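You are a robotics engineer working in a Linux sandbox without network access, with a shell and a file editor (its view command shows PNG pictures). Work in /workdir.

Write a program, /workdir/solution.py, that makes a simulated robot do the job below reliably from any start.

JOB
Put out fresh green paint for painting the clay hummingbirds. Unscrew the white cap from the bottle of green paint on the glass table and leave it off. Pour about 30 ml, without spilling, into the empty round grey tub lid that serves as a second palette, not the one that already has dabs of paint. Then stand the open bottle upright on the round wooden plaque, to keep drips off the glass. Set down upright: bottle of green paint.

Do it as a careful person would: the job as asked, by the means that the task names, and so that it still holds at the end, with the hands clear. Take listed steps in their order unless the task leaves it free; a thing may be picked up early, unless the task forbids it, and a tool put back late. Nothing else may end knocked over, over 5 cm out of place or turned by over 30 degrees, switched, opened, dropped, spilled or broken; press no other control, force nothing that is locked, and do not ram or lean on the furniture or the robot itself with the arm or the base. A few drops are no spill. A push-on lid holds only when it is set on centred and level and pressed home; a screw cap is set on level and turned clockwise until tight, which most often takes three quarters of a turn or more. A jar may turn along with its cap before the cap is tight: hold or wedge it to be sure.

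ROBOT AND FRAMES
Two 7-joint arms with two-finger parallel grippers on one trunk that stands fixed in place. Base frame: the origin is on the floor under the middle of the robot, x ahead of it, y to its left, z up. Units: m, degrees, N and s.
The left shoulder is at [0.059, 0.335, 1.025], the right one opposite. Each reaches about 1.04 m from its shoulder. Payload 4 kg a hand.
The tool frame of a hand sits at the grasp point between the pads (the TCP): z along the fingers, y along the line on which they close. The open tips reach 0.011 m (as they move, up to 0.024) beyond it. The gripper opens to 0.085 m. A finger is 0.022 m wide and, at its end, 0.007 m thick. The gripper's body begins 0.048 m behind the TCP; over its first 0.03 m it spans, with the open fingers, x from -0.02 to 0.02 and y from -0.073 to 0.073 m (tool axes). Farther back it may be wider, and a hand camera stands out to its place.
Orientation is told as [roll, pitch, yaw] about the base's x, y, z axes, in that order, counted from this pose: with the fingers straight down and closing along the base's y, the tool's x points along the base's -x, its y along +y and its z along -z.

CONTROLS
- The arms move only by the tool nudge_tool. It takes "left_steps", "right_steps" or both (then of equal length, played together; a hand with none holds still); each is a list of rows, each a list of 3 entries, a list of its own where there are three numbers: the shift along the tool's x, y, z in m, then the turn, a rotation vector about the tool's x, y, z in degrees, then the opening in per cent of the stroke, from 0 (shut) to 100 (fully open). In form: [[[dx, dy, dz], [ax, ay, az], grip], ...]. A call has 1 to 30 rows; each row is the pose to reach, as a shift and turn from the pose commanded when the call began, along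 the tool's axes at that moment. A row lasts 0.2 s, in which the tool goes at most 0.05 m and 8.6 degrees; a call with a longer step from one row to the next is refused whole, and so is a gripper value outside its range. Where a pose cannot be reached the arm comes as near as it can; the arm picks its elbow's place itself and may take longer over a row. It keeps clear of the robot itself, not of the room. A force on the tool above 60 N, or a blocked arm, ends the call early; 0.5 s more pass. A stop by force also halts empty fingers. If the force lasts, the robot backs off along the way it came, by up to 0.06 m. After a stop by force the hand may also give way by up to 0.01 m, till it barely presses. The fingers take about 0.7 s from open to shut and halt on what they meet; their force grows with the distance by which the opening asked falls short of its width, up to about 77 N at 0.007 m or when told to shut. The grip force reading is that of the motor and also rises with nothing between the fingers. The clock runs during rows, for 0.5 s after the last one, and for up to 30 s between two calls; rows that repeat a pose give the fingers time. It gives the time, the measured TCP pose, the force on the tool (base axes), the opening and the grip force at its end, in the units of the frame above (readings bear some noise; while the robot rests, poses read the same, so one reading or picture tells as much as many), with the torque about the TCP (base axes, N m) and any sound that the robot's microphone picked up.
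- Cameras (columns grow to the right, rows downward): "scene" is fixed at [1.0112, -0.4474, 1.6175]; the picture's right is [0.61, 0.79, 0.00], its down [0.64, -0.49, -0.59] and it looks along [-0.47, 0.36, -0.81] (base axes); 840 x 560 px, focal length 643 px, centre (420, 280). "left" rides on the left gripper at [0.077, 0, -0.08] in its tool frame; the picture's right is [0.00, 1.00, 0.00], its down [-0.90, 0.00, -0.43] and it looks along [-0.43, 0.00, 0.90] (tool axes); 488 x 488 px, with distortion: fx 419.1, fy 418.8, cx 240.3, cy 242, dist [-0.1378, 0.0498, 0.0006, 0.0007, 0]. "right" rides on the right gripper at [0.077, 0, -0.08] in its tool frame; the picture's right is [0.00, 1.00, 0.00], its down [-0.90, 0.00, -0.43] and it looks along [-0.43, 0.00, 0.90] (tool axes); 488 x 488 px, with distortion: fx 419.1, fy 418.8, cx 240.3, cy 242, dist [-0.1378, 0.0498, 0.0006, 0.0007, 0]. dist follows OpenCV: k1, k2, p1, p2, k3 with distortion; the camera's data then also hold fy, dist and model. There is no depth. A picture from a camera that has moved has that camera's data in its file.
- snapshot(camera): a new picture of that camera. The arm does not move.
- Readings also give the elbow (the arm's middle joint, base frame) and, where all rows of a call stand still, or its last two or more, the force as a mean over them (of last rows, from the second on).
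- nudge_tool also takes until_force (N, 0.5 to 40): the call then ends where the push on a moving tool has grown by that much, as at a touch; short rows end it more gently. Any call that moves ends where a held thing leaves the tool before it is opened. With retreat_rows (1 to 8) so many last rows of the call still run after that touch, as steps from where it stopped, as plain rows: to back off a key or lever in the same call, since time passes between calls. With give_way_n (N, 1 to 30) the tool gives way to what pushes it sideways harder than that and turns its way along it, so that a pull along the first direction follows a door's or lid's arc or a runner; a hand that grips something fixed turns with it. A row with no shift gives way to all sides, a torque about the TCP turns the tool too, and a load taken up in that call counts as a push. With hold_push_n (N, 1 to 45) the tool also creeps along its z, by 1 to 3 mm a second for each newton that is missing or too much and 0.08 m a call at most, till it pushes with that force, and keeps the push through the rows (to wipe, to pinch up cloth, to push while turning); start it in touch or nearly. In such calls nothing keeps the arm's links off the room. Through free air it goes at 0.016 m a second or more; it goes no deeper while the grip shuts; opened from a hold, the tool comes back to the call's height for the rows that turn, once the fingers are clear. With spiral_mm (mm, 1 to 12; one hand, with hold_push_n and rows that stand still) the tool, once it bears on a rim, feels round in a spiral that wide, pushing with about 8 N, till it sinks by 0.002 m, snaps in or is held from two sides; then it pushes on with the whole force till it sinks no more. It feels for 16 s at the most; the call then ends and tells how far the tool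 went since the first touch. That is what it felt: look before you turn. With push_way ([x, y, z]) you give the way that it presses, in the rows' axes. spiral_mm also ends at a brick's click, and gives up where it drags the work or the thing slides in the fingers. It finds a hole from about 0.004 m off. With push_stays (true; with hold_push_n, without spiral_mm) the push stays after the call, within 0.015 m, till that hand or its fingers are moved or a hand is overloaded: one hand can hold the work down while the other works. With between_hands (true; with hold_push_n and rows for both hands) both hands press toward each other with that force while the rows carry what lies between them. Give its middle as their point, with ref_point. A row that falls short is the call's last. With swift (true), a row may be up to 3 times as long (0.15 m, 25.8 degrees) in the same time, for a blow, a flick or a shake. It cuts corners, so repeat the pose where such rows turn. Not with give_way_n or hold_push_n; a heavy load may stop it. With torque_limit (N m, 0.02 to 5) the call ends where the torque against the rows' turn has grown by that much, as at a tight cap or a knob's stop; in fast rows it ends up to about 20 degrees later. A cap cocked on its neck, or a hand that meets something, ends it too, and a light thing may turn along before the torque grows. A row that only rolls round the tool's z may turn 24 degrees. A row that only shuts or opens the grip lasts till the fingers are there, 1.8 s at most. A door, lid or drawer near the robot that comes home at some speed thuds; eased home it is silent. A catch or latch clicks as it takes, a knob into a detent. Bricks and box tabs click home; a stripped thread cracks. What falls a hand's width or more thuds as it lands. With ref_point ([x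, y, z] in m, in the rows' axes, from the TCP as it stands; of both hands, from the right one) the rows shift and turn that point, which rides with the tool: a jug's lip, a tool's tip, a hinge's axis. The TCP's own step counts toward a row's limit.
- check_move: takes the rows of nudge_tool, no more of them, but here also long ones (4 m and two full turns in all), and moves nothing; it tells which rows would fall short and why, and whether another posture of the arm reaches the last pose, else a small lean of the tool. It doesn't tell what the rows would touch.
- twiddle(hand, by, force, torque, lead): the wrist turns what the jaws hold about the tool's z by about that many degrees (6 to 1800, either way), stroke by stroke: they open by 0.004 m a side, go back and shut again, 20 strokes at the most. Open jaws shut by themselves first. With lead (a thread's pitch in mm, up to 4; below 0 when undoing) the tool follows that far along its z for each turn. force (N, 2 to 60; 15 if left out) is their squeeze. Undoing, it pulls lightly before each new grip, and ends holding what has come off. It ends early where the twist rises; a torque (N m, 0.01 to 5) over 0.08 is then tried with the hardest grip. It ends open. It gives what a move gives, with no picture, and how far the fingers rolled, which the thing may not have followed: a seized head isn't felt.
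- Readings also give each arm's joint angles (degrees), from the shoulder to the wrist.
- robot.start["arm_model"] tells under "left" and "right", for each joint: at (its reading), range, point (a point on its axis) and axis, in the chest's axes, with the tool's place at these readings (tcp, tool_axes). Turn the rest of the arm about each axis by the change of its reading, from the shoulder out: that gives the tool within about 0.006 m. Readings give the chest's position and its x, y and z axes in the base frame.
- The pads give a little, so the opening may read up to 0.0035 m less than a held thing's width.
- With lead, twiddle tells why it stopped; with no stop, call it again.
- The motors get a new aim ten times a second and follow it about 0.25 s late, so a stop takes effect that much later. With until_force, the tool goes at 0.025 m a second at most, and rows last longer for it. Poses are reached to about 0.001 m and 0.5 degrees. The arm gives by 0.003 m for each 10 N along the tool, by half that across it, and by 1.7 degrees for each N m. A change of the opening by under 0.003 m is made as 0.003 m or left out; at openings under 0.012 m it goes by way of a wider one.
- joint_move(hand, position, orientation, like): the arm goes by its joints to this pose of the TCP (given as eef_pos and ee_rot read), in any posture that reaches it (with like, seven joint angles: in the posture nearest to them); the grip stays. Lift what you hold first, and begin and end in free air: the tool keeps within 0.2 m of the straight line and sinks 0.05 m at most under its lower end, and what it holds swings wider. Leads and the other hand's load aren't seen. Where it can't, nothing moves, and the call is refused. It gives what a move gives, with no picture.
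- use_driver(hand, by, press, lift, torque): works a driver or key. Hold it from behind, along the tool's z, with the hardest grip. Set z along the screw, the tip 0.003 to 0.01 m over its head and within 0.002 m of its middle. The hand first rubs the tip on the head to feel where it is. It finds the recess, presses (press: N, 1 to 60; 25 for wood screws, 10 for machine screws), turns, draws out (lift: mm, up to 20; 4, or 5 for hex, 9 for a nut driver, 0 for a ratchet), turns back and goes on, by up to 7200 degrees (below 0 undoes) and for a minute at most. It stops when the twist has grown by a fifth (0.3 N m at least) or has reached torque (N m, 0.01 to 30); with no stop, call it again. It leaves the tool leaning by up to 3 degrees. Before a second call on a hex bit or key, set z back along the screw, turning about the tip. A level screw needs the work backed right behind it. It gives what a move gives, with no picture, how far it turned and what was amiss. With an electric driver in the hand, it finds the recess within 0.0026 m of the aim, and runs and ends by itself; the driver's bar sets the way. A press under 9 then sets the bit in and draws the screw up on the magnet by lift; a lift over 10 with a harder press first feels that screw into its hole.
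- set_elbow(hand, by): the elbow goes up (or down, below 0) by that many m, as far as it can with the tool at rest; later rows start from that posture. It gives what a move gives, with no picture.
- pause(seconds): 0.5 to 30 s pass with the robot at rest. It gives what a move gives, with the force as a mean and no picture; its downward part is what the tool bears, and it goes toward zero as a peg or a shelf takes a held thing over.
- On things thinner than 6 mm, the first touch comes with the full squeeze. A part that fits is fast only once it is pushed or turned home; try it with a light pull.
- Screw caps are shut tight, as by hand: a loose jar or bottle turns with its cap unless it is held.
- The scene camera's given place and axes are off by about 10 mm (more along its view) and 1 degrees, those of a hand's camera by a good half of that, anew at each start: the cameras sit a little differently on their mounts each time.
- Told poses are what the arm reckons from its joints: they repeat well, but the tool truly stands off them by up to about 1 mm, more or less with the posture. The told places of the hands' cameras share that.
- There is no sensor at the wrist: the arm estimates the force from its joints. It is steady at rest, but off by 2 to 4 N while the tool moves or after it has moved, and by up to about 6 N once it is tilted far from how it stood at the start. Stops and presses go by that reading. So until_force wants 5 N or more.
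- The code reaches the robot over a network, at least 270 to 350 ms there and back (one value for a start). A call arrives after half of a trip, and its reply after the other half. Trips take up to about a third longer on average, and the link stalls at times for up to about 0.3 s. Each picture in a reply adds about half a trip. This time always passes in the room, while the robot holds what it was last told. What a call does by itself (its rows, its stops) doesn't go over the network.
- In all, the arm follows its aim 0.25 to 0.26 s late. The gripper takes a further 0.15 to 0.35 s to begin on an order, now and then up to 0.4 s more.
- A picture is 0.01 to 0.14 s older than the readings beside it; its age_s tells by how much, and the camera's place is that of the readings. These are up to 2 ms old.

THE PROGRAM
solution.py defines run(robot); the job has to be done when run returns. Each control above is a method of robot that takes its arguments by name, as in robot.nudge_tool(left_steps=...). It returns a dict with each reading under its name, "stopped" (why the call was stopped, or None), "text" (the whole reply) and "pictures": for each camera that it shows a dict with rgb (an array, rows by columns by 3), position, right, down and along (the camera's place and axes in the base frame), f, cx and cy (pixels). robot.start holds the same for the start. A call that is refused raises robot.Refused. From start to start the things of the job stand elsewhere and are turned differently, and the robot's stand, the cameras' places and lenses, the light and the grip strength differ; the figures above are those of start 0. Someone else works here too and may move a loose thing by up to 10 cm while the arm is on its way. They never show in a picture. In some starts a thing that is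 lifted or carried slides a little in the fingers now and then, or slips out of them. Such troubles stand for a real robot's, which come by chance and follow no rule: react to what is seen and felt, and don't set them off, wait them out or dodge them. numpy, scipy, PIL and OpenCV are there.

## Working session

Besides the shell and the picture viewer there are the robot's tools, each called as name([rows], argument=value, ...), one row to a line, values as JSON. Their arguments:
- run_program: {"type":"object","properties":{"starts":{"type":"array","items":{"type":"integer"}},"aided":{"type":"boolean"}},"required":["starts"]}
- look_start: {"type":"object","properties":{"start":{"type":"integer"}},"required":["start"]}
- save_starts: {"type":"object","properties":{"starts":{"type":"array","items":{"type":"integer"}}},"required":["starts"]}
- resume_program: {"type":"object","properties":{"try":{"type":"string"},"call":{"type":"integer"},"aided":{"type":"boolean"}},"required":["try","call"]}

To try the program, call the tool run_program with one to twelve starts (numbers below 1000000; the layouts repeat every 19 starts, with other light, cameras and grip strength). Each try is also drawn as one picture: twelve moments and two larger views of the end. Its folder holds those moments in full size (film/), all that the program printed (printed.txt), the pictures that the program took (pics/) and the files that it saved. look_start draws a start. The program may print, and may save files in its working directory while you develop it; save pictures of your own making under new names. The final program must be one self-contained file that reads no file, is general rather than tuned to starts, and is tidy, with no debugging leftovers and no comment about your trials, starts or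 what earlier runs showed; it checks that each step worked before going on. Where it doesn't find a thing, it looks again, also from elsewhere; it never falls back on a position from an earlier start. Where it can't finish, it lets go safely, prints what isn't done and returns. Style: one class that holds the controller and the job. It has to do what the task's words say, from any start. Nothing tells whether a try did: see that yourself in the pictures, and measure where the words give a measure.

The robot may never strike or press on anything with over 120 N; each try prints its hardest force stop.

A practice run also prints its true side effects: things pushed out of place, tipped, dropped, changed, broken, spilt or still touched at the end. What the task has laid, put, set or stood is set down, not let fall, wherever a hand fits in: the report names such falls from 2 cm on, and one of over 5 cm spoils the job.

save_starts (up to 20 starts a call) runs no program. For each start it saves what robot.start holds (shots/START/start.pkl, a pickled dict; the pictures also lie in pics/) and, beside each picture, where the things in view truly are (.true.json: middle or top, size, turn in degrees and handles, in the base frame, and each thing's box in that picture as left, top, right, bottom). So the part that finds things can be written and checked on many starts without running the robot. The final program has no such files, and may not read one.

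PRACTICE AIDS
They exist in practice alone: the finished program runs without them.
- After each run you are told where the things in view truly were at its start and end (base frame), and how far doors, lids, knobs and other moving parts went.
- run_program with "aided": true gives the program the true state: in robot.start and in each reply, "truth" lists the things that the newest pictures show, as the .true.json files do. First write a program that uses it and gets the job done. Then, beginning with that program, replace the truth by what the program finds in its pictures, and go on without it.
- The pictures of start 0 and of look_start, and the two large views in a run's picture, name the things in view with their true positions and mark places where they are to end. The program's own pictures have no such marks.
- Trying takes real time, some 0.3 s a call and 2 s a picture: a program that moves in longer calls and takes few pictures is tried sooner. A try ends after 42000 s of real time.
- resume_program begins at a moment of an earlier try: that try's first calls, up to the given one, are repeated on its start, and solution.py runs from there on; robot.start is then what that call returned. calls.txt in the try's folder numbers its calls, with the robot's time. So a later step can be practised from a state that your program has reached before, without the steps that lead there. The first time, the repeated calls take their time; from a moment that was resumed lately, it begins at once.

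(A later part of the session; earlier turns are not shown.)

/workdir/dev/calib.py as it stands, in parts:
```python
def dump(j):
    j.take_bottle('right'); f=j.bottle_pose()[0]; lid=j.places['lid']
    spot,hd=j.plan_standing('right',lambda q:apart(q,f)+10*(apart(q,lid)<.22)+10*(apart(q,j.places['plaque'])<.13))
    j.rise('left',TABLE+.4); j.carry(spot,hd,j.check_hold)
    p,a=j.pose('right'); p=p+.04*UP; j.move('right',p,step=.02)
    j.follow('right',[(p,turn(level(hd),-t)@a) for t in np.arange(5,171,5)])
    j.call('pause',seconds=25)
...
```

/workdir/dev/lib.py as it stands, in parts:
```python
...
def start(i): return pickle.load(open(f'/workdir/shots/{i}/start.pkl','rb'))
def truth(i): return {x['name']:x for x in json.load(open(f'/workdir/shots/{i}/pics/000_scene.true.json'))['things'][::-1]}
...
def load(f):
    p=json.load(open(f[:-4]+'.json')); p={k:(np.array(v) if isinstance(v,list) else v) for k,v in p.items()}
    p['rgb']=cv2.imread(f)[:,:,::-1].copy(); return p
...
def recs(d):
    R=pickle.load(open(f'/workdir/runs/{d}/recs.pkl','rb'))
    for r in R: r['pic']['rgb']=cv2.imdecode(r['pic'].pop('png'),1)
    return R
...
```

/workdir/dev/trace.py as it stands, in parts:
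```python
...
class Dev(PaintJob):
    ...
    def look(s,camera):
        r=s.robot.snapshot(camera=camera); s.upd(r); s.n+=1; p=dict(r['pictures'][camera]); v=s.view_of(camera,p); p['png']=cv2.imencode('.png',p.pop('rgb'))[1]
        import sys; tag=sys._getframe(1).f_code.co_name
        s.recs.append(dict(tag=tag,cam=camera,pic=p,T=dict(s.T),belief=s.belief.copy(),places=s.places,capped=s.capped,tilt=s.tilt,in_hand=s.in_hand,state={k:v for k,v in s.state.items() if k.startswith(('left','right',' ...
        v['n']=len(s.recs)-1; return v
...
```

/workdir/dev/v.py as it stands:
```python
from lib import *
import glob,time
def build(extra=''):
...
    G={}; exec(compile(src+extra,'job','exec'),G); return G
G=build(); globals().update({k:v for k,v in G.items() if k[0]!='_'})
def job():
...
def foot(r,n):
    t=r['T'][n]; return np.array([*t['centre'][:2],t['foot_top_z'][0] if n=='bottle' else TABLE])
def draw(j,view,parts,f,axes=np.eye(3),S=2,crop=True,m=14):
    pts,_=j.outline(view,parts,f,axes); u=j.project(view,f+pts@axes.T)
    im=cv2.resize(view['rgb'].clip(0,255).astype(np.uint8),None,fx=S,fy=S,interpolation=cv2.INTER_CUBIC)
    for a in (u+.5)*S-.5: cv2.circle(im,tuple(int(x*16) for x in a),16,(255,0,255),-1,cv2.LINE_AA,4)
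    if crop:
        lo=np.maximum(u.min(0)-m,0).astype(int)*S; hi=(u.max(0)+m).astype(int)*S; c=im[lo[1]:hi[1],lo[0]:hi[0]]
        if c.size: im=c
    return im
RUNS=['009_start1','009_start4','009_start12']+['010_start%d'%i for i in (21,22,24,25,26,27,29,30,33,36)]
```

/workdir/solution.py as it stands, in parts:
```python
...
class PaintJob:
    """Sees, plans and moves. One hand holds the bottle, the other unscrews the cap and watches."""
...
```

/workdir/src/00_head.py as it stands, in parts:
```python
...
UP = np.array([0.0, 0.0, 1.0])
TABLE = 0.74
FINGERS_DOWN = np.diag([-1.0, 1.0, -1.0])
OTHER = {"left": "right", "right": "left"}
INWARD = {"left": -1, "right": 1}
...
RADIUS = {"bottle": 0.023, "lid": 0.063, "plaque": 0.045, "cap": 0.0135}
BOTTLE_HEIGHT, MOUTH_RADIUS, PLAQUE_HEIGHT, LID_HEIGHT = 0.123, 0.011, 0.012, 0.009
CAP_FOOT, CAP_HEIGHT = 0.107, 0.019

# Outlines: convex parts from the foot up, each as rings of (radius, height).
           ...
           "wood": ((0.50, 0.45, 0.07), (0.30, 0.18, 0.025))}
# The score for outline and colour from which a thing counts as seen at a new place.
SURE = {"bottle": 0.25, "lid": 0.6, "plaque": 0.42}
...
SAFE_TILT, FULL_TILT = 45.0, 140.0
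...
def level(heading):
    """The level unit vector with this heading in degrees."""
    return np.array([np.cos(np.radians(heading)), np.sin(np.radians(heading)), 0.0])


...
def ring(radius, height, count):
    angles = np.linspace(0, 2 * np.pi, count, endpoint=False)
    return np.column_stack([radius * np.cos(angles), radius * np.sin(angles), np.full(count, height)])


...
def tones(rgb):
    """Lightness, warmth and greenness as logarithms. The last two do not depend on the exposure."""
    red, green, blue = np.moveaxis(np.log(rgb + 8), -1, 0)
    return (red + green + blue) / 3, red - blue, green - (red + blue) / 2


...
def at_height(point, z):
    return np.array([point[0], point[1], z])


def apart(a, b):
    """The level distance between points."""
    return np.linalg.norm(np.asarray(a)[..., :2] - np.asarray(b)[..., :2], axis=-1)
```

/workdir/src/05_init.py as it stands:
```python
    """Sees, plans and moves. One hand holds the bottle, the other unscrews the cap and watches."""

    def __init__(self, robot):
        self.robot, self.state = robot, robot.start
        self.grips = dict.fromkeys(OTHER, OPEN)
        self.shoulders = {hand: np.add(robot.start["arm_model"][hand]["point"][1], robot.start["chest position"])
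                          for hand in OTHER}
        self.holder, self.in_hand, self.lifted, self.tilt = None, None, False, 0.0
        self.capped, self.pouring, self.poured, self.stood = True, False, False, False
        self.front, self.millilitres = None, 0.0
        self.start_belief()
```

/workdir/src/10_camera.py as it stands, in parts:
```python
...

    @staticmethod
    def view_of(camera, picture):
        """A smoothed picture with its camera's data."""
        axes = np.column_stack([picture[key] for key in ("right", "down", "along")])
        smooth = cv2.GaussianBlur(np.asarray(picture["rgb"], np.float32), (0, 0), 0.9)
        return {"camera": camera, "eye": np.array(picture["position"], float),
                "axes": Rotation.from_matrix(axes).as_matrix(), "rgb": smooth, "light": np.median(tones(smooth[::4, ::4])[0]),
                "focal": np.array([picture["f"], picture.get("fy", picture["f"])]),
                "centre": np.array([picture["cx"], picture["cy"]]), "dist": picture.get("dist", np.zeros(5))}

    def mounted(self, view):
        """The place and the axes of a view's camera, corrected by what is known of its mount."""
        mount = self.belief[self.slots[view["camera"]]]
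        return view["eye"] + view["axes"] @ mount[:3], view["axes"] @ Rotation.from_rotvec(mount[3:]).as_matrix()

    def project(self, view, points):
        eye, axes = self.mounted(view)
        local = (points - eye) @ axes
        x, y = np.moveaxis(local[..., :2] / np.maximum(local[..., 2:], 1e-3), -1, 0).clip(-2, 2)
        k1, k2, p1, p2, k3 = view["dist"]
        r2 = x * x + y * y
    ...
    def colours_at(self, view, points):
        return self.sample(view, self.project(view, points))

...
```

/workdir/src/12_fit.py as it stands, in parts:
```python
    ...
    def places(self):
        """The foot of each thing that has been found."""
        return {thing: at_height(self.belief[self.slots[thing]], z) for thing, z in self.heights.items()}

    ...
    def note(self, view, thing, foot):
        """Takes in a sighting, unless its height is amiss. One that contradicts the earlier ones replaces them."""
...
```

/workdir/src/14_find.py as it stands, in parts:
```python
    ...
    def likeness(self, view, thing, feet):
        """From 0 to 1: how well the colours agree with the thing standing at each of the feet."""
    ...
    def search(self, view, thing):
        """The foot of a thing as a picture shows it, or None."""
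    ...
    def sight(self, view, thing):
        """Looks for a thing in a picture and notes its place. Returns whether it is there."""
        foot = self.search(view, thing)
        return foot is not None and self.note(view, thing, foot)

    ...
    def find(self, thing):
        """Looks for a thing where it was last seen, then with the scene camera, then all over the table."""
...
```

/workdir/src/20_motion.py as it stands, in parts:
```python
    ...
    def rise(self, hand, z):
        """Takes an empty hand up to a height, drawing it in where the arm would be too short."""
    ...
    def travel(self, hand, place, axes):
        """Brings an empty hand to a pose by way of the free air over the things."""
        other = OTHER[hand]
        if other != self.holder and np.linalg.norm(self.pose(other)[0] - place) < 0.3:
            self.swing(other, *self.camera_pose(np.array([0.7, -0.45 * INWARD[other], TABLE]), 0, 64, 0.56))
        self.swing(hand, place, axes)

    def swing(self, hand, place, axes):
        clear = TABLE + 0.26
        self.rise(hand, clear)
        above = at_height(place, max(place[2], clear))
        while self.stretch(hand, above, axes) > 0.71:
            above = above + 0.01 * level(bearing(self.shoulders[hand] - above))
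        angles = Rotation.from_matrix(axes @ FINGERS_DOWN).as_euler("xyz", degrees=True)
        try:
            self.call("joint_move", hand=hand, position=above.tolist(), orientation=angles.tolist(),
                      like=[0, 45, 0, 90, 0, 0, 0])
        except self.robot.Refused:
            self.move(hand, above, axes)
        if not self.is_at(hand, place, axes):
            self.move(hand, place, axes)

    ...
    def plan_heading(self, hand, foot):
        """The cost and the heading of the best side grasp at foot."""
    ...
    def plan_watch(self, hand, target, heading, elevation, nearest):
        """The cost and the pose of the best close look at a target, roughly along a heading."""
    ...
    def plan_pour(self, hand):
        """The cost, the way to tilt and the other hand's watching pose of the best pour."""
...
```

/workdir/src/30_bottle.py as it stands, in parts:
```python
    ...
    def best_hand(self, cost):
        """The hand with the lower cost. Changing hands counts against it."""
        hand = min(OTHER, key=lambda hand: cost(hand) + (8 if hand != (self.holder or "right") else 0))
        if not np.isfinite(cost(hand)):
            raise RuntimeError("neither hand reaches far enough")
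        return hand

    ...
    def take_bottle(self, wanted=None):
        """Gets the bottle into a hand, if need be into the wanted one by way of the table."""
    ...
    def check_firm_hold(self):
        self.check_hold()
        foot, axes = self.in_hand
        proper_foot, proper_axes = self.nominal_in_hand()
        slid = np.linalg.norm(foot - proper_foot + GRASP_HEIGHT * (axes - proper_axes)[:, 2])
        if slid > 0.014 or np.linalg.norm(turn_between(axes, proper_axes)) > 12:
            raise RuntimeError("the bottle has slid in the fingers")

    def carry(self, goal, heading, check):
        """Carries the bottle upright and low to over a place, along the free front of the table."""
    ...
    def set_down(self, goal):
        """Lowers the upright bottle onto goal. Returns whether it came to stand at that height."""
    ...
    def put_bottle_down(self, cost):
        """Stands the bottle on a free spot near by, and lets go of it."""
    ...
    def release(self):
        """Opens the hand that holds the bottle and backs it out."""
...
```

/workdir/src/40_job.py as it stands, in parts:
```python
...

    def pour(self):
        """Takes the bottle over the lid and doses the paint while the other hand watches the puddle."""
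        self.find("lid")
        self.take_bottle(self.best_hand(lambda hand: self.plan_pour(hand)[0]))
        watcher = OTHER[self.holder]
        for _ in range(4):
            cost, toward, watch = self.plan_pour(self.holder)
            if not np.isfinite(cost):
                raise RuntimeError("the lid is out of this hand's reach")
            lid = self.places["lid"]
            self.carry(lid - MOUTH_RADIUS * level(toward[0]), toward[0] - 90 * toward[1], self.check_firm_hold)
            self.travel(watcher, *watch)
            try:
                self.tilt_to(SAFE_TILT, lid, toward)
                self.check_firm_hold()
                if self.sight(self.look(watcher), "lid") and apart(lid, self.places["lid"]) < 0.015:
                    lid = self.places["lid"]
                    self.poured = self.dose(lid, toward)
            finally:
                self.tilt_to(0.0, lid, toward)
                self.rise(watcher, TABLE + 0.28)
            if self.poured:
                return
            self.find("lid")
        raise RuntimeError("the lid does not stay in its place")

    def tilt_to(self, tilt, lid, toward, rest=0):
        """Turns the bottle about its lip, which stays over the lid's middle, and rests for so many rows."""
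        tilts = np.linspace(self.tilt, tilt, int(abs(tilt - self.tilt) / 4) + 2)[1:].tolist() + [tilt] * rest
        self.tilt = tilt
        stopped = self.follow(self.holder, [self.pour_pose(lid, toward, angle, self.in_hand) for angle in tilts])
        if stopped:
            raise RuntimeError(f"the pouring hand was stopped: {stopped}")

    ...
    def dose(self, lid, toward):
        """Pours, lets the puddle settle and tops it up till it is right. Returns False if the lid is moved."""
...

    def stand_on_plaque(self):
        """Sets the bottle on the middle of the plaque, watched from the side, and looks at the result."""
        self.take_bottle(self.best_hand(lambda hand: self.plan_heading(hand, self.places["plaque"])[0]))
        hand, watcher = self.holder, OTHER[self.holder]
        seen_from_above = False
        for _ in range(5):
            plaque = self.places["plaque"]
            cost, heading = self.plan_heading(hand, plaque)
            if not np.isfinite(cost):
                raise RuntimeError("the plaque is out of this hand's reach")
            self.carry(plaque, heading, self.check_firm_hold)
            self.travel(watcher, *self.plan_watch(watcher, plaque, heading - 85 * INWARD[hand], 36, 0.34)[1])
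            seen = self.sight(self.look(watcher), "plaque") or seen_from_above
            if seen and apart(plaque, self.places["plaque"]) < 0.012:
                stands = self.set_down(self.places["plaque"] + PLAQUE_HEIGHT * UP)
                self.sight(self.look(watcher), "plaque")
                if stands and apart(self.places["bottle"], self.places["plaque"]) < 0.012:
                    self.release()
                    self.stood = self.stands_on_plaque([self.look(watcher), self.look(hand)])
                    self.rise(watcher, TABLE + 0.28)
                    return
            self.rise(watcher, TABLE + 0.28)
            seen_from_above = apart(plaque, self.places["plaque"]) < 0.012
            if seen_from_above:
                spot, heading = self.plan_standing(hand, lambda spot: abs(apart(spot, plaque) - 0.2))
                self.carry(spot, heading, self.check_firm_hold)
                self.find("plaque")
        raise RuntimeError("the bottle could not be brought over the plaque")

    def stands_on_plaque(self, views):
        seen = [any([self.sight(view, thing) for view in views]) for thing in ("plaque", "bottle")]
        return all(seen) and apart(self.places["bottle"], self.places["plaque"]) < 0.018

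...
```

```bash
cd /workdir && grep -n -E "moved 27.7" runs/01[0-7]*/log.txt | cut -c1-200; python - <<'E'
p='src/40_job.py'; s=open(p).read()
a=s.index('    def pour(self):'); b=s.index('    def tilt_to(')
s=s[:a]+'''    def pour(self):
        """Takes the bottle over the lid and doses the paint while the other hand watches the puddle."""
        self.find("lid")
        for _ in range(4):
            self.take_bottle(self.best_hand(lambda hand: self.plan_pour(hand)[0]))
            lid, watcher = self.places["lid"], OTHER[self.holder]
            _, toward, watch = self.plan_pour(self.holder)
            self.carry(lid - MOUTH_RADIUS * level(toward[0]), toward[0] - 90 * toward[1], self.check_firm_hold)
            self.travel(watcher, *watch)
            try:
                self.tilt_to(SAFE_TILT, lid, toward)
                self.check_firm_hold()
                if self.sight(self.look(watcher), "lid") and apart(lid, self.places["lid"]) < 0.015:
                    lid = self.places["lid"]
                    self.poured = self.dose(lid, toward)
            finally:
                self.tilt_to(0.0, lid, toward)
            lost = not self.poured and not self.sight(self.look(watcher), "lid")
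            self.rise(watcher, CLEAR)
            if self.poured:
                return
            if lost:
                self.find_again("lid")
        raise RuntimeError("the lid does not stay in its place")

    def find_again(self, thing):
        """Stands the bottle well away from where a thing was, and looks for that with both hands free."""
        place = self.places[thing]
        self.put_bottle_down(lambda spot: 100.0 * (apart(spot, place) < RADIUS[thing] + 0.14))
        self.find(thing)

'''+s[b:]
a=s.index('    def stand_on_plaque(self):'); b=s.index('    def stands_on_plaque(')
s=s[:a]+'''    def stand_on_plaque(self):
        """Sets the bottle on the middle of the plaque, watched from the side, and looks at the result."""
        for _ in range(5):
            self.take_bottle(self.best_hand(lambda hand: self.plan_heading(hand, self.places["plaque"])[0]))
            plaque, hand, watcher = self.places["plaque"], self.holder, OTHER[self.holder]
            heading = self.plan_heading(hand, plaque)[1]
            view_heading = heading - 85 * INWARD[hand]
            self.carry(plaque, heading, self.check_firm_hold)
            self.travel(watcher, *self.plan_watch(watcher, plaque, view_heading, 36, 0.34)[1])
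            seen = self.sight(self.look(watcher), "plaque")
            if not seen:
                self.carry(plaque - [0, 0.1 * INWARD[hand], 0], heading, self.check_firm_hold)
                seen = self.sight(self.look(watcher), "plaque")
                self.carry(plaque, heading, self.check_firm_hold)
            if seen and apart(plaque, self.places["plaque"]) < 0.012:
                stands = self.set_down(self.places["plaque"] + PLAQUE_HEIGHT * UP)
                self.sight(self.look(watcher), "plaque")
                if stands and apart(self.places["bottle"], self.places["plaque"]) < 0.012:
                    self.release()
                    self.stood = self.stands_on_plaque([self.look(watcher), self.look(hand)])
                    self.rise(watcher, CLEAR)
                    return
                seen = apart(plaque, self.places["plaque"]) > 0.012
            self.rise(watcher, CLEAR)
            if not seen:
                self.find_again("plaque")
        raise RuntimeError("the bottle could not be brought over the plaque")

'''+s[b:]
s=s.replace('TABLE + 0.28','CLEAR')
open(p,'w').write(s)
p='src/00_head.py'; s=open(p).read()
s=s.replace('''BOTTLE_HEIGHT, MOUTH_RADIUS, PLAQUE_HEIGHT, LID_HEIGHT = 0.123, 0.011, 0.012, 0.009
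CAP_FOOT, CAP_HEIGHT = 0.107, 0.019
''','''BOTTLE_HEIGHT, MOUTH_RADIUS, CAP_FOOT, PLAQUE_HEIGHT = 0.123, 0.011, 0.107, 0.012
''').replace('''TABLE = 0.74
''','''TABLE = 0.74
CLEAR = TABLE + 0.27  # an empty hand passes over everything at this height
''')
open(p,'w').write(s)
p='src/20_motion.py'; s=open(p).read()
s=s.replace('''        clear = TABLE + 0.26
        self.rise(hand, clear)
        above = at_height(place, max(place[2], clear))
''','''        self.rise(hand, CLEAR)
        above = at_height(place, max(place[2], CLEAR))
''')
open(p,'w').write(s)
E
python - <<'E'
import pickle,glob
for i in range(19):
    d=pickle.load(open(f'/workdir/shots/{i}/start.pkl','rb')); print(i,d['left_eef_pos'],d['right_eef_pos'])
import json
for n in (57,76,58,77):
    f=glob.glob(f'/workdir/runs/01[67]_start{n}/recs.pkl')[0]; r=pickle.load(open(f,'rb'))[0]; print(n,r['state']['right_eef_pos'])
E
```

```text
runs/016_start67/log.txt:14:    sight #6 left bottle True [0.6317, -0.0193, 0.74] moved 27.7 err [-1.3, -4.3] [(0.3, 0.63), (0.0, 0.33)]
0 [0.4902, 0.2341, 1.0335] [0.5255, -0.1362, 0.995]
1 [0.4528, 0.0797, 1.0419] [0.4638, -0.2843, 1.0497]
2 [0.4527, 0.0828, 1.0966] [0.4818, -0.2511, 1.0496]
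3 [0.5089, 0.1907, 1.0287] [0.5134, -0.1806, 1.0146]
4 [0.4057, 0.2176, 1.0958] [0.5036, -0.2027, 1.014]
5 [0.4942, 0.2253, 1.0568] [0.4359, -0.1464, 1.0949]
6 [0.5195, 0.16, 1.0167] [0.4516, -0.3032, 1.0561]
7 [0.5195, 0.265, 1.0174] [0.4928, -0.2296, 1.0093]
8 [0.5121, 0.2958, 1.0196] [0.4434, -0.1215, 1.0613]
9 [0.4821, 0.2509, 0.9942] [0.496, -0.2228, 1.026]
10 [0.4289, 0.1651, 1.0974] [0.4867, -0.2425, 1.0682]
11 [0.4723, 0.2679, 1.0755] [0.4833, -0.2486, 1.0076]
12 [0.5204, 0.155, 1.0048] [0.4503, -0.305, 1.0476]
13 [0.4918, 0.2314, 1.0546] [0.4227, -0.181, 1.0713]
14 [0.4334, 0.1538, 1.0494] [0.5082, -0.2811, 1.0441]
15 [0.5189, 0.1622, 1.0344] [0.4192, -0.1885, 1.0866]
16 [0.4135, 0.2009, 1.0738] [0.5172, -0.1655, 1.0334]
17 [0.3734, 0.0423, 1.04] [0.5078, -0.5088, 1.037]
18 [0.4592, 0.2913, 1.0699] [0.5071, -0.1952, 1.0311]
57 [0.4298, -0.1646, 1.064]
76 [0.5111, -0.1848, 1.0123]
58 [0.4656, -0.4196, 1.0208]
77 [0.4664, -0.3639, 1.0275]
```

```bash
cd /workdir && sed -n 1,20p runs/016_start67/log.txt | cut -c1-170; cat dev/show.py dev/mt.py; ls runs/016_start67/pics | head -12
```

```text
> survey 0.0 call 0
  sight #0 left lid True [0.8188, 0.0216, 0.74]  err [7.8, -8.4] [(0.65, 0.99), (0.65, 0.99)]
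  sight #1 right lid False [0.8188, 0.0216, 0.74] moved 0.0 err  [(0.23, 1.0)]
  sight #0 left plaque False None  err  [(0.06, 0.55), (0.05, 0.21)]
  sight #1 right plaque False None  err  [(0.35, 0.99)]
  > find 22.1 call 4 plaque
    sight #2 scene plaque True [0.6773, -0.1639, 0.74]  err [10.3, -17.9] [(0.81, 0.81), (0.81, 0.81)]
    sight #3 right plaque False [0.6773, -0.1639, 0.74] moved 0.0 err  [(0.28, 0.82), (0.28, 0.82)]
    sight #4 left plaque True [0.669, -0.1531, 0.74]  err [2.0, -7.1] [(0.66, 0.81), (0.18, 0.3)]
  sight #0 left bottle False None  err  [(0.19, 0.56)]
  sight #1 right bottle False None  err  []
  > find 39.6 call 10 bottle
    sight #5 scene bottle True [0.6102, -0.0018, 0.74]  err [-22.8, 13.2] [(0.62, 0.72), (0.0, 0.32)]
    sight #6 left bottle True [0.6317, -0.0193, 0.74] moved 27.7 err [-1.3, -4.3] [(0.3, 0.63), (0.0, 0.33)]
> uncap 47.2 call 13
  > approach 47.2 call 13 right
    sight #7 right bottle True [0.6284, -0.0216, 0.74] moved 4.1 err [-4.6, -6.6] [(0.04, 0.7)]
    sight #8 right bottle True [0.6283, -0.0218, 0.74] moved 0.2 err [-4.7, -6.8] [(0.15, 0.69)]
    sight #9 right bottle True [0.628, -0.0219, 0.74] moved 0.4 err [-5.0, -6.9] [(0.11, 0.78)]
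    sight #10 right bottle True [0.6279, -0.0222, 0.74] moved 0.3 err [-5.1, -7.2] [(0.13, 0.77)]
from v import *
import sys
# show.py run thing n n n ...
run,th=sys.argv[1:3]; R=recs(run); ims=[];L=[]; j=job()
for n in map(int,sys.argv[3:]):
    r=R[n]; v=j.view_of(r['cam'],r['pic']); j.belief=r['belief'].copy(); j.capped=r['capped']; j.pouring=True; j.heights={k:p[2] for k,p in r['places'].items()}
    if th in j.places:
        f,s=j.fit_standing(v,th,j.places[th]); ims.append(draw(j,v,j.parts_of(th),f,S=2,crop=False)); L.append('%d %s %s s%.2f l%.2f'%(n,r['tag'],r['cam'],s,j.likeness(v,th,f[None])[0]))
        if th!='bottle':
            t=np.array(tones(j.colours_at(v,f+ring(RADIUS[th]*.8,.011,10)))); t[0]-=v['light']; print(n,t.round(2))
    else: ims.append(r['pic']['rgb']); L.append('%d %s %s'%(n,r['tag'],r['cam']))
sheet(ims,4,440,labels=L)
import sys,cv2,numpy as np,glob
# mt.py out cols height files...
out,cols,H=sys.argv[1],int(sys.argv[2]),int(sys.argv[3])
ims=[]
for f in sys.argv[4:]:
    im=cv2.imread(f); im=cv2.resize(im,(im.shape[1]*H//im.shape[0],H),interpolation=cv2.INTER_AREA)
    cv2.putText(im,f.split('/')[-1][:-4],(4,14),0,.5,(0,255,255),1); ims.append(im)
rows=[np.hstack(ims[i:i+cols]) for i in range(0,len(ims),cols)]
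W=max(r.shape[1] for r in rows)
cv2.imwrite(out,np.vstack([np.pad(r,((0,0),(0,W-r.shape[1]),(0,0))) for r in rows]))
000_left.json
000_left.png
000_right.json
000_right.png
000_scene.json
000_scene.png
003_left.json
003_left.png
006_right.json
006_right.png
007_scene.json
007_scene.png
```

```bash
cd /workdir && cat dev/v.py; python dev/mt.py dev/a.jpg 3 440 runs/016_start67/pics/003_left.png runs/016_start67/pics/006_right.png runs/016_start67/pics/007_scene.png 2>&1 || ls runs/016_start67/pics
```

```text
from lib import *
import glob,time
def build(extra=''):
    src=open('/workdir/src/00_head.py').read()+'\nclass PaintJob:\n'+''.join(open(f).read() for f in sorted(glob.glob('/workdir/src/[1-8]*.py')+glob.glob('/workdir/src/05*.py')))
    G={}; exec(compile(src+extra,'job','exec'),G); return G
G=build(); globals().update({k:v for k,v in G.items() if k[0]!='_'})
def job():
    j=PaintJob.__new__(PaintJob); j.start_belief(); j.capped=True; j.pouring=False; return j
def foot(r,n):
    t=r['T'][n]; return np.array([*t['centre'][:2],t['foot_top_z'][0] if n=='bottle' else TABLE])
def draw(j,view,parts,f,axes=np.eye(3),S=2,crop=True,m=14):
    pts,_=j.outline(view,parts,f,axes); u=j.project(view,f+pts@axes.T)
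    im=cv2.resize(view['rgb'].clip(0,255).astype(np.uint8),None,fx=S,fy=S,interpolation=cv2.INTER_CUBIC)
    for a in (u+.5)*S-.5: cv2.circle(im,tuple(int(x*16) for x in a),16,(255,0,255),-1,cv2.LINE_AA,4)
    if crop:
        lo=np.maximum(u.min(0)-m,0).astype(int)*S; hi=(u.max(0)+m).astype(int)*S; c=im[lo[1]:hi[1],lo[0]:hi[0]]
        if c.size: im=c
    return im
RUNS=['009_start1','009_start4','009_start12']+['010_start%d'%i for i in (21,22,24,25,26,27,29,30,33,36)]
```

View /workdir/dev/a.jpg

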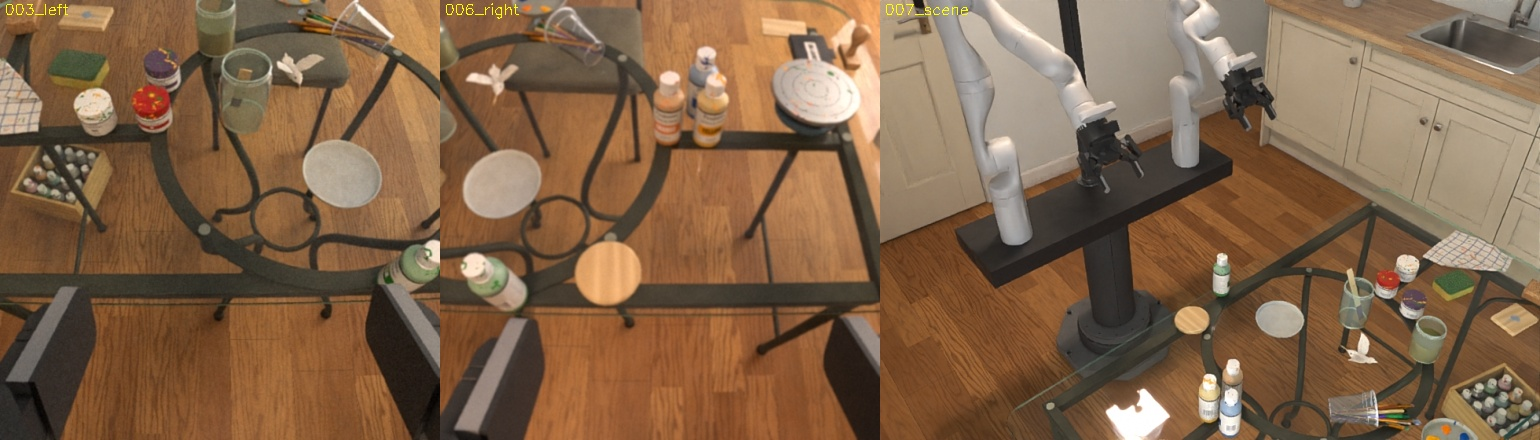

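```bash
cd /workdir/dev && cat lib.py | head -40; cat > wb.py <<'E'
from v import *
import os,pickle
runs=sorted(d.split('/')[-2] for d in glob.glob('/workdir/runs/*/recs.pkl') if d.split('/')[-2][:3] in ('009','010','014','016','017'))
rows=[];crops=[]
j=job()
for run in runs:
    R=recs(run)
    last=R[-1]; 
    for r in R[:2]:
        v=j.view_of(r['cam'],r['pic']); j.belief=last['belief'].copy()
        t=np.stack(tones(v['rgb']),-1)
        d=dict(run=run,cam=r['cam'],light=v['light'],med=np.median(t[::4,::4].reshape(-1,3),0))
        d['img']=r['pic']['rgb']
        for th,z in (('lid',.003),('plaque',.012)):
            if th in last['places']:
                c=j.colours_at(v,last['places'][th]+np.vstack([ring(RADIUS[th]*s,z,12) for s in (.3,.6)]))
                if not np.isnan(c).any(): d[th]=np.median(np.stack(tones(c),-1),0)
        b=[x['places']['bottle'] for x in R[2:12] if 'bottle' in x['places'] and x['tag']=='approach']
        if b:
            c=j.colours_at(v,b[-1]+ring(.007,.127,8))
            if not np.isnan(c).any(): d['cap']=np.median(np.stack(tones(c),-1),0)
        rows.append(d)
pickle.dump(rows,open('wb.pkl','wb'))
m=np.mean([d['img'] for d in rows],0); s=np.std([d['img'].astype(float).mean(-1) for d in rows],0)
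cv2.imwrite('a.jpg',np.hstack([m[...,::-1],np.repeat(s[...,None]*4,3,-1)]).clip(0,255).astype(np.uint8))
print(len(rows))
E
python wb.py
```

```text
import pickle,cv2,numpy as np,json
from scipy.spatial.transform import Rotation as Rot
R0=np.diag([-1.,1,-1])
def rot(e): return Rot.from_euler('xyz',e,degrees=True).as_matrix()@R0
def start(i): return pickle.load(open(f'/workdir/shots/{i}/start.pkl','rb'))
def truth(i): return {x['name']:x for x in json.load(open(f'/workdir/shots/{i}/pics/000_scene.true.json'))['things'][::-1]}
def proj(p,X):
    X=np.asarray(X,float); M=np.array([p['right'],p['down'],p['along']])
    c=(X-np.array(p['position']))@M.T
    x,y=c[...,0]/c[...,2],c[...,1]/c[...,2]
    if 'dist' in p:
        k1,k2,p1,p2,k3=p['dist'];r=x*x+y*y;g=1+k1*r+k2*r*r+k3*r**3
        x,y=x*g+2*p1*x*y+p2*(r+2*x*x),y*g+p1*(r+2*y*y)+2*p2*x*y
    return np.stack([p['f']*x+p['cx'],p.get('fy',p['f'])*y+p['cy']],-1)
def load(f):
    p=json.load(open(f[:-4]+'.json')); p={k:(np.array(v) if isinstance(v,list) else v) for k,v in p.items()}
    p['rgb']=cv2.imread(f)[:,:,::-1].copy(); return p
def rect(p,c,z,half=.08,res=.0005):
    g=np.arange(-half,half,res); X,Y=np.meshgrid(c[0]+g,c[1]+g,indexing='ij')
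    u=proj(p,np.stack([X,Y,np.full_like(X,z)],-1)).astype(np.float32)
    return cv2.remap(p['rgb'],u[...,0],u[...,1],cv2.INTER_LINEAR)
def recs(d):
    R=pickle.load(open(f'/workdir/runs/{d}/recs.pkl','rb'))
    for r in R: r['pic']['rgb']=cv2.imdecode(r['pic'].pop('png'),1)
    return R
def sheet(ims,cols,H=300,out='/workdir/dev/a.jpg',labels=None):
    ims=[np.ascontiguousarray(cv2.resize(i,(i.shape[1]*H//i.shape[0],H),interpolation=cv2.INTER_AREA if i.shape[0]>H else cv2.INTER_CUBIC)[:,:,::-1]) for i in ims]
    for i,l in zip(ims,labels or []): cv2.putText(i,str(l),(3,13),0,.45,(0,255,255),1)
    rows=[np.hstack(ims[i:i+cols]) for i in range(0,len(ims),cols)]; W=max(r.shape[1] for r in rows)
    cv2.imwrite(out,np.vstack([np.pad(r,((0,0),(0,W-r.shape[1]),(0,0))) for r in rows]))Traceback (most recent call last):
  File "/workdir/dev/wb.py", line 10, in <module>
    v=j.view_of(r['cam'],r['pic']); j.belief=last['belief'].copy()
                                             ~~~~^^^^^^^^^^
KeyError: 'belief'
```

View /workdir/dev/a.jpg

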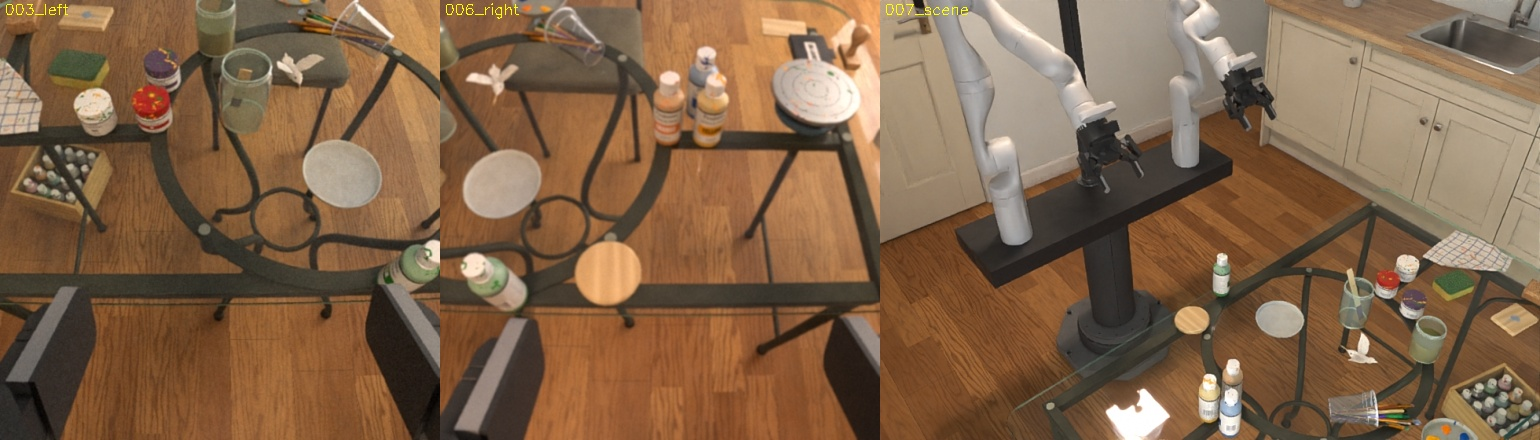

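```bash
cd /workdir/dev && sed -i "s/('009','010','014','016','017')/('011','014','016','017')/" wb.py && python wb.py && python - <<'E'
import pickle,numpy as np
rows=pickle.load(open('/workdir/dev/wb.pkl','rb'))
np.set_printoptions(precision=3,suppress=True,linewidth=200)
for th in ('lid','plaque','cap'):
    R=[d for d in rows if th in d]
    Y=np.array([d[th] for d in R]); X=np.array([d['med'] for d in R])
    print(th,len(R),'mean',Y.mean(0),'sd',Y.std(0),'min',Y.min(0),'max',Y.max(0))
    print('  minus med: mean',(Y-X).mean(0),'sd',(Y-X).std(0))
    for k in (1,2):
        A=np.column_stack([X,np.ones(len(X))]); w=np.linalg.lstsq(A,Y[:,k],rcond=None)[0]; print('  fit',k,w,'res',(Y[:,k]-A@w).std().round(3))
X=np.array([d['med'] for d in rows]); print(X.mean(0),X.std(0),X.min(0),X.max(0))
for d in rows:
    if '67' in d['run']: print({k:v for k,v in d.items() if k!='img'})
E
```

```text
66
lid 45 mean [4.976 0.033 0.021] sd [0.13  0.061 0.01 ] min [ 4.659 -0.096  0.002] max [5.201 0.245 0.045]
  minus med: mean [ 0.548 -0.547 -0.021] sd [0.071 0.03  0.003]
  fit 1 [ 0.137  0.979  0.244 -1.152] res 0.027
  fit 2 [ 0.006 -0.023  0.964 -0.034] res 0.003
plaque 33 mean [4.938 0.473 0.065] sd [0.124 0.068 0.01 ] min [4.701 0.341 0.043] max [5.27  0.681 0.093]
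  minus med: mean [ 0.481 -0.113  0.024] sd [0.069 0.028 0.006]
  fit 1 [ 0.09   1.003 -0.457 -0.498] res 0.026
  fit 2 [ 0.01   0.002  0.864 -0.016] res 0.005
cap 41 mean [5.284 0.048 0.006] sd [0.095 0.057 0.01 ] min [ 5.093 -0.034 -0.011] max [5.561 0.216 0.029]
  minus med: mean [ 0.853 -0.539 -0.034] sd [0.05  0.031 0.007]
  fit 1 [ 0.1    0.874  0.503 -0.928] res 0.028
  fit 2 [ 0.03  -0.017  0.866 -0.15 ] res 0.006
[4.434 0.581 0.042] [0.101 0.058 0.01 ] [4.236 0.433 0.023] [4.721 0.738 0.066]
{'run': '016_start67', 'cam': 'left', 'light': np.float32(4.505493), 'med': array([4.505, 0.694, 0.047], dtype=float32), 'lid': array([5.151, 0.181, 0.02 ], dtype=float32)}
{'run': '016_start67', 'cam': 'right', 'light': np.float32(4.6225257), 'med': array([4.623, 0.738, 0.026], dtype=float32), 'lid': array([5.15 , 0.245, 0.002], dtype=float32), 'plaque': array([5.161, 0.681, 0.049], dtype=float32), 'cap': array([5.412, 0.216, 0.006], dtype=float32)}
```

View /workdir/dev/a.jpg

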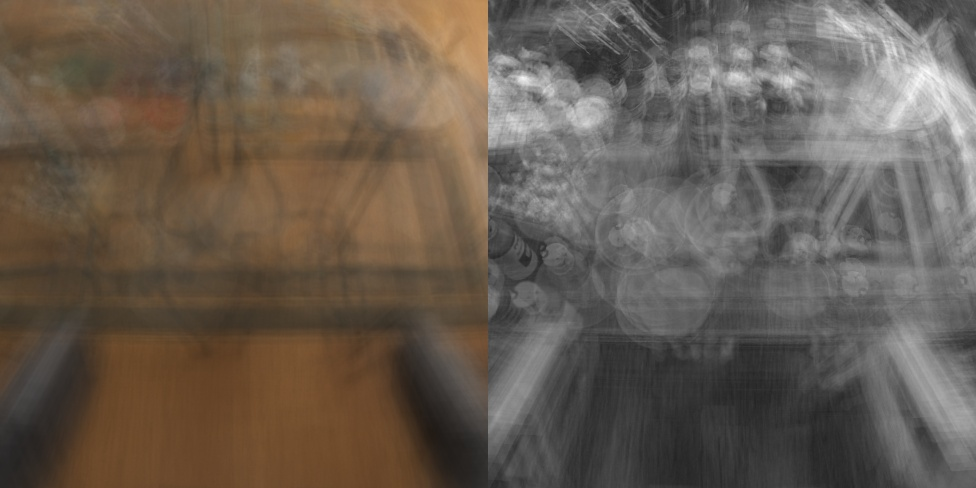

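```bash
cd /workdir/dev && cat > wb2.py <<'E'
from v import *
rows=pickle.load(open('wb.pkl','rb'))
np.set_printoptions(precision=3,suppress=True,linewidth=200)
def ref(rgb,lo,hi):
    t=np.stack(tones(cv2.GaussianBlur(rgb.astype(np.float32),(0,0),2)[::4,::4]),-1).reshape(-1,3)
    o=np.argsort(t[:,1]); return t[o[int(lo*len(o)):int(hi*len(o))]].mean(0)
j=job()
SC=[]
for i in range(19):
    s=start(i); T=truth(i); v=j.view_of('scene',s['pictures']['scene']); d=dict(img0=s['pictures']['scene']['rgb'])
    for th,n,z in (('lid','spare tub lid',.003),('plaque','round wooden plaque',.012)):
        if n in T:
            c=j.colours_at(v,at_height(T[n]['centre'],TABLE)+np.vstack([ring(RADIUS[th]*s,z,12) for s in (.15,.3)]))
            if not np.isnan(c).any(): d[th]=np.median(np.stack(tones(c),-1),0)
    SC.append(d)
for d in rows: d['img0']=cv2.imread(f"/workdir/runs/{d['run']}/pics/000_{d['cam']}.png")[...,::-1]
for name,RR,key in (('hand start',rows,'img0'),('hand survey',rows,'img'),('scene',SC,'img0')):
  for lo,hi in ((.4,.6),(.6,.8),(.7,.9),(.85,.95)):
    for d in RR: d['ref']=ref(d[key],lo,hi)
    out=[]
    for th in ('lid','plaque','cap'):
        R=[d for d in RR if th in d]
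        if not R: continue
        Y=np.array([d[th] for d in R])[:,1:]; X=np.array([d['ref'] for d in R])[:,1:]
        w=[np.polyfit(X[:,k],Y[:,k],1) for k in (0,1)]
        out.append(f"{th} raw {Y.std(0)} diff {(Y-X).mean(0)} sd {(Y-X).std(0)} slope {w[0][0]:.2f} {w[1][0]:.2f}")
    print(name,lo,hi,'ref',X.mean(0),X.std(0)); print('   '+'\n   '.join(out))
E
python wb2.py
```

```text
hand start 0.4 0.6 ref [0.703 0.039] [0.071 0.011]
   lid raw [0.061 0.01 ] diff [-0.67  -0.019] sd [0.041 0.006] slope 0.70 0.81
   plaque raw [0.068 0.01 ] diff [-0.23   0.023] sd [0.035 0.006] slope 0.86 0.83
   cap raw [0.057 0.01 ] diff [-0.655 -0.033] sd [0.042 0.008] slope 0.65 0.68
hand start 0.6 0.8 ref [0.812 0.053] [0.061 0.012]
   lid raw [0.061 0.01 ] diff [-0.778 -0.034] sd [0.02  0.004] slope 0.91 0.84
   plaque raw [0.068 0.01 ] diff [-0.333  0.01 ] sd [0.021 0.007] slope 1.00 0.76
   cap raw [0.057 0.01 ] diff [-0.764 -0.047] sd [0.019 0.008] slope 0.88 0.65
hand start 0.7 0.9 ref [0.836 0.057] [0.062 0.011]
   lid raw [0.061 0.01 ] diff [-0.801 -0.038] sd [0.018 0.004] slope 0.93 0.89
   plaque raw [0.068 0.01 ] diff [-0.356  0.007] sd [0.02  0.006] slope 1.00 0.80
   cap raw [0.057 0.01 ] diff [-0.787 -0.051] sd [0.018 0.008] slope 0.88 0.69
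hand start 0.85 0.95 ref [0.86 0.06] [0.062 0.011]
   lid raw [0.061 0.01 ] diff [-0.826 -0.041] sd [0.018 0.004] slope 0.94 0.87
   plaque raw [0.068 0.01 ] diff [-0.381  0.005] sd [0.02  0.006] slope 0.99 0.82
   cap raw [0.057 0.01 ] diff [-0.812 -0.054] sd [0.017 0.008] slope 0.88 0.69
hand survey 0.4 0.6 ref [0.576 0.031] [0.059 0.01 ]
   lid raw [0.061 0.01 ] diff [-0.534 -0.011] sd [0.03  0.005] slope 0.97 0.90
   plaque raw [0.068 0.01 ] diff [-0.104  0.03 ] sd [0.027 0.006] slope 0.98 0.90
   cap raw [0.057 0.01 ] diff [-0.527 -0.025] sd [0.032 0.007] slope 0.81 0.77
hand survey 0.6 0.8 ref [0.685 0.046] [0.06 0.01]
   lid raw [0.061 0.01 ] diff [-0.649 -0.027] sd [0.032 0.004] slope 0.92 0.95
   plaque raw [0.068 0.01 ] diff [-0.21   0.018] sd [0.028 0.006] slope 0.98 0.87
   cap raw [0.057 0.01 ] diff [-0.637 -0.039] sd [0.032 0.007] slope 0.81 0.82
hand survey 0.7 0.9 ref [0.758 0.051] [0.06 0.01]
   lid raw [0.061 0.01 ] diff [-0.725 -0.032] sd [0.027 0.004] slope 0.95 0.93
   plaque raw [0.068 0.01 ] diff [-0.277  0.014] sd [0.026 0.006] slope 0.99 0.87
   cap raw [0.057 0.01 ] diff [-0.709 -0.045] sd [0.026 0.007] slope 0.86 0.75
hand survey 0.85 0.95 ref [0.827 0.055] [0.059 0.011]
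   lid raw [0.061 0.01 ] diff [-0.794 -0.036] sd [0.019 0.004] slope 0.97 0.87
   plaque raw [0.068 0.01 ] diff [-0.344  0.01 ] sd [0.019 0.006] slope 1.01 0.82
   cap raw [0.057 0.01 ] diff [-0.779 -0.048] sd [0.016 0.007] slope 0.92 0.71
scene 0.4 0.6 ref [0.342 0.036] [0.15  0.015]
   lid raw [0.071 0.016] diff [-0.329 -0.015] sd [0.178 0.009] slope -0.09 0.87
   plaque raw [0.048 0.014] diff [0.124 0.031] sd [0.148 0.006] slope 0.06 0.90
scene 0.6 0.8 ref [0.616 0.045] [0.102 0.017]
   lid raw [0.071 0.016] diff [-0.603 -0.023] sd [0.131 0.008] slope -0.08 0.81
   plaque raw [0.048 0.014] diff [-0.15   0.023] sd [0.095 0.008] slope 0.18 0.75
scene 0.7 0.9 ref [0.726 0.052] [0.07  0.016]
   lid raw [0.071 0.016] diff [-0.713 -0.031] sd [0.096 0.007] slope 0.08 0.89
   plaque raw [0.048 0.014] diff [-0.26   0.015] sd [0.058 0.007] slope 0.38 0.80
scene 0.85 0.95 ref [0.814 0.06 ] [0.053 0.014]
   lid raw [0.071 0.016] diff [-0.801 -0.039] sd [0.072 0.006] slope 0.49 1.02
   plaque raw [0.048 0.014] diff [-0.348  0.007] sd [0.034 0.007] slope 0.70 0.90
```

```bash
cd /workdir && python - <<'E'
p='src/10_camera.py'; s=open(p).read()
a=s.index('    @staticmethod\n    def view_of'); b=s.index('    def mounted')
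s=s[:a]+'''    @staticmethod
    def white_balance(picture):
        """The gains that give the wooden floor, the warmest large surface in a picture, its own colour."""
        _, warmth, greenness = tones(cv2.GaussianBlur(np.asarray(picture["rgb"], np.float32), (0, 0), 2))
        low, high = np.percentile(warmth, (85, 95))
        floor = (warmth >= low) & (warmth <= high)
        warm = np.clip(warmth[floor].mean() - FLOOR[0], -0.25, 0.25)
        green = np.clip(greenness[floor].mean() - FLOOR[1], -0.04, 0.04)
        return np.exp([green / 3 - warm / 2, -2 * green / 3, green / 3 + warm / 2]).astype(np.float32)

    def view_of(self, camera, picture):
        """A balanced and smoothed picture with its camera's data."""
        axes = np.column_stack([picture[key] for key in ("right", "down", "along")])
        rgb = cv2.GaussianBlur(np.asarray(picture["rgb"], np.float32) * self.gains[camera], (0, 0), 0.9)
        return {"camera": camera, "rgb": rgb, "light": np.median(tones(rgb[::4, ::4])[0]),
                "eye": np.array(picture["position"], float), "axes": Rotation.from_matrix(axes).as_matrix(),
                "focal": np.array([picture["f"], picture.get("fy", picture["f"])]),
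                "centre": np.array([picture["cx"], picture["cy"]]), "dist": picture.get("dist", np.zeros(5))}

'''+s[b:]
open(p,'w').write(s)
p='src/05_init.py'; s=open(p).read()
s=s.replace('''        self.holder, self.in_hand''','''        self.gains = {camera: self.white_balance(picture) for camera, picture in robot.start["pictures"].items()}
        self.holder, self.in_hand''')
open(p,'w').write(s)
p='src/00_head.py'; s=open(p).read()
s=s.replace('''# The score for outline''','''FLOOR = (0.83, 0.06)  # warmth and greenness
# The score for outline''')
open(p,'w').write(s)
p='dev/v.py'; s=open(p).read()
s=s.replace('''def job():
    j=PaintJob.__new__(PaintJob);''','''def job(run=None):
    j=PaintJob.__new__(PaintJob); j.gains={c:(j.white_balance({'rgb':cv2.imread(f'/workdir/runs/{run}/pics/000_{c}.png')[...,::-1]}) if run else np.ones(3,np.float32)) for c in ('left','right','scene')};''')
open(p,'w').write(s)
E
cd dev; cat > wb3.py <<'E'
from v import *
import sys
runs=sorted(d.split('/')[-2] for d in glob.glob('/workdir/runs/*/recs.pkl') if d.split('/')[-2][:3] in ('014','016','017'))
wb=sys.argv[1]=='1'
S={t:[] for t in ('lid','plaque','bottle')}; F={t:[] for t in S}
for run in runs:
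    R=recs(run); last=R[-1]; P=dict(last['places'])
    P['bottle']=[x['places']['bottle'] for x in R[2:14] if 'bottle' in x['places'] and x['tag']=='approach'][-1]
    for th in S:
        best=0
        for r in R[:2]:
            j=job(run if wb else None); v=j.view_of(r['cam'],r['pic']); fits=[]
            o=j.fit_standing
            def fs(view,thing,foot):
                f,s=o(view,thing,foot); fits.append((s*j.likeness(view,thing,f[None])[0],f)); return f,s
            j.fit_standing=fs; j.search(v,th)
            for s,f in fits:
                if np.linalg.norm(f-P[th])<.045: best=max(best,s)
                else: F[th].append(s)
        S[th].append(best)
for th in S: print(wb,th,'true',np.sort(S[th])[:8].round(2),'false',np.sort(F[th])[::-1][:5].round(2))
E
(python wb3.py 0 & python wb3.py 1; wait)
```

```text
False lid true [0.65 0.82 0.83 0.87 0.88 0.89 0.89 0.94] false [0.86 0.86 0.85 0.85 0.84]
False plaque true [0.35 0.4  0.44 0.44 0.45 0.46 0.51 0.53] false [0.22 0.21 0.2  0.2  0.2 ]
False bottle true [0.19 0.33 0.36 0.36 0.36 0.39 0.43 0.43] false []
True lid true [0.82 0.83 0.85 0.86 0.94 0.94 0.96 0.96] false [0.86 0.86 0.86 0.85 0.85]
True plaque true [0.43 0.45 0.49 0.5  0.51 0.55 0.55 0.62] false [0.25 0.23 0.23 0.19 0.19]
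True bottle true [0.33 0.34 0.39 0.42 0.42 0.46 0.47 0.48] false []
```

```bash
cd /workdir/dev; cat > wb4.py <<'E'
from v import *
import sys
runs=sorted(d.split('/')[-2] for d in glob.glob('/workdir/runs/*/recs.pkl') if d.split('/')[-2][:3] in ('014','016','017'))[int(sys.argv[1])::2]
for run in runs:
    R=recs(run); last=R[-1]; P=dict(last['places'])
    for th in ['lid']:
        for r in R[:2]:
            j=job(run); v=j.view_of(r['cam'],r['pic']); fits=[]
            o=j.fit_standing
            def fs(view,thing,foot):
                f,s=o(view,thing,foot); fits.append((s*j.likeness(view,thing,f[None])[0],f)); return f,s
            j.fit_standing=fs; j.search(v,th)
            for s,f in fits:
                if np.linalg.norm(f-P[th])>.045 and s>.45: print(run,r['cam'],round(s,2),f.round(3),'true',P[th].round(3),'noted',job(run).note(v,th,f))
E
(python wb4.py 0 & python wb4.py 1; wait) | sort -k3 -r | head -30
```

```text
017_start74 right 0.86 [ 0.903 -0.442  0.841] true [ 0.674 -0.033  0.74 ] noted False
017_start74 right 0.86 [ 0.903 -0.442  0.841] true [ 0.674 -0.033  0.74 ] noted False
014_start54 right 0.86 [ 0.899 -0.355  0.851] true [0.773 0.22  0.74 ] noted False
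017_start71 right 0.85 [ 0.903 -0.442  0.833] true [0.701 0.332 0.74 ] noted False
017_start71 right 0.85 [ 0.902 -0.442  0.834] true [0.701 0.332 0.74 ] noted False
017_start71 right 0.85 [ 0.902 -0.442  0.834] true [0.701 0.332 0.74 ] noted False
017_start71 right 0.85 [ 0.902 -0.442  0.834] true [0.701 0.332 0.74 ] noted False
014_start51 right 0.85 [ 0.902 -0.401  0.849] true [0.686 0.306 0.74 ] noted False
014_start51 right 0.85 [ 0.901 -0.401  0.85 ] true [0.686 0.306 0.74 ] noted False
014_start51 right 0.85 [ 0.901 -0.401  0.849] true [0.686 0.306 0.74 ] noted False
016_start64 right 0.84 [ 0.944 -0.4    0.854] true [0.808 0.169 0.74 ] noted False
016_start64 right 0.84 [ 0.943 -0.4    0.855] true [0.808 0.169 0.74 ] noted False
016_start64 right 0.84 [ 0.943 -0.4    0.854] true [0.808 0.169 0.74 ] noted False
014_start40 right 0.84 [ 0.941 -0.399  0.86 ] true [0.796 0.201 0.74 ] noted False
017_start78 right 0.83 [ 0.946 -0.393  0.854] true [0.797 0.203 0.74 ] noted False
014_start40 right 0.83 [ 0.941 -0.399  0.86 ] true [0.796 0.201 0.74 ] noted False
017_start73 right 0.83 [ 0.903 -0.349  0.86 ] true [0.771 0.218 0.74 ] noted False
014_start54 right 0.83 [ 0.898 -0.355  0.852] true [0.773 0.22  0.74 ] noted False
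014_start54 right 0.83 [ 0.898 -0.355  0.852] true [0.773 0.22  0.74 ] noted False
014_start54 right 0.83 [ 0.898 -0.355  0.852] true [0.773 0.22  0.74 ] noted False
016_start63 right 0.82 [ 0.948 -0.4    0.847] true [0.806 0.061 0.74 ] noted False
016_start59 right 0.82 [ 0.943 -0.38   0.854] true [0.798 0.204 0.74 ] noted False
016_start59 right 0.82 [ 0.943 -0.38   0.854] true [0.798 0.204 0.74 ] noted False
016_start59 right 0.82 [ 0.943 -0.38   0.854] true [0.798 0.204 0.74 ] noted False
017_start72 right 0.82 [ 0.94  -0.354  0.862] true [0.795 0.24  0.74 ] noted False
017_start72 right 0.82 [ 0.94  -0.354  0.862] true [0.795 0.24  0.74 ] noted False
017_start70 right 0.82 [ 0.91  -0.404  0.846] true [0.684 0.304 0.74 ] noted False
017_start70 right 0.82 [ 0.91  -0.404  0.846] true [0.684 0.304 0.74 ] noted False
014_start43 right 0.82 [ 0.901 -0.404  0.849] true [0.762 0.256 0.74 ] noted False
017_start80 right 0.82 [ 0.899 -0.353  0.865] true [0.757 0.343 0.74 ] noted False
```

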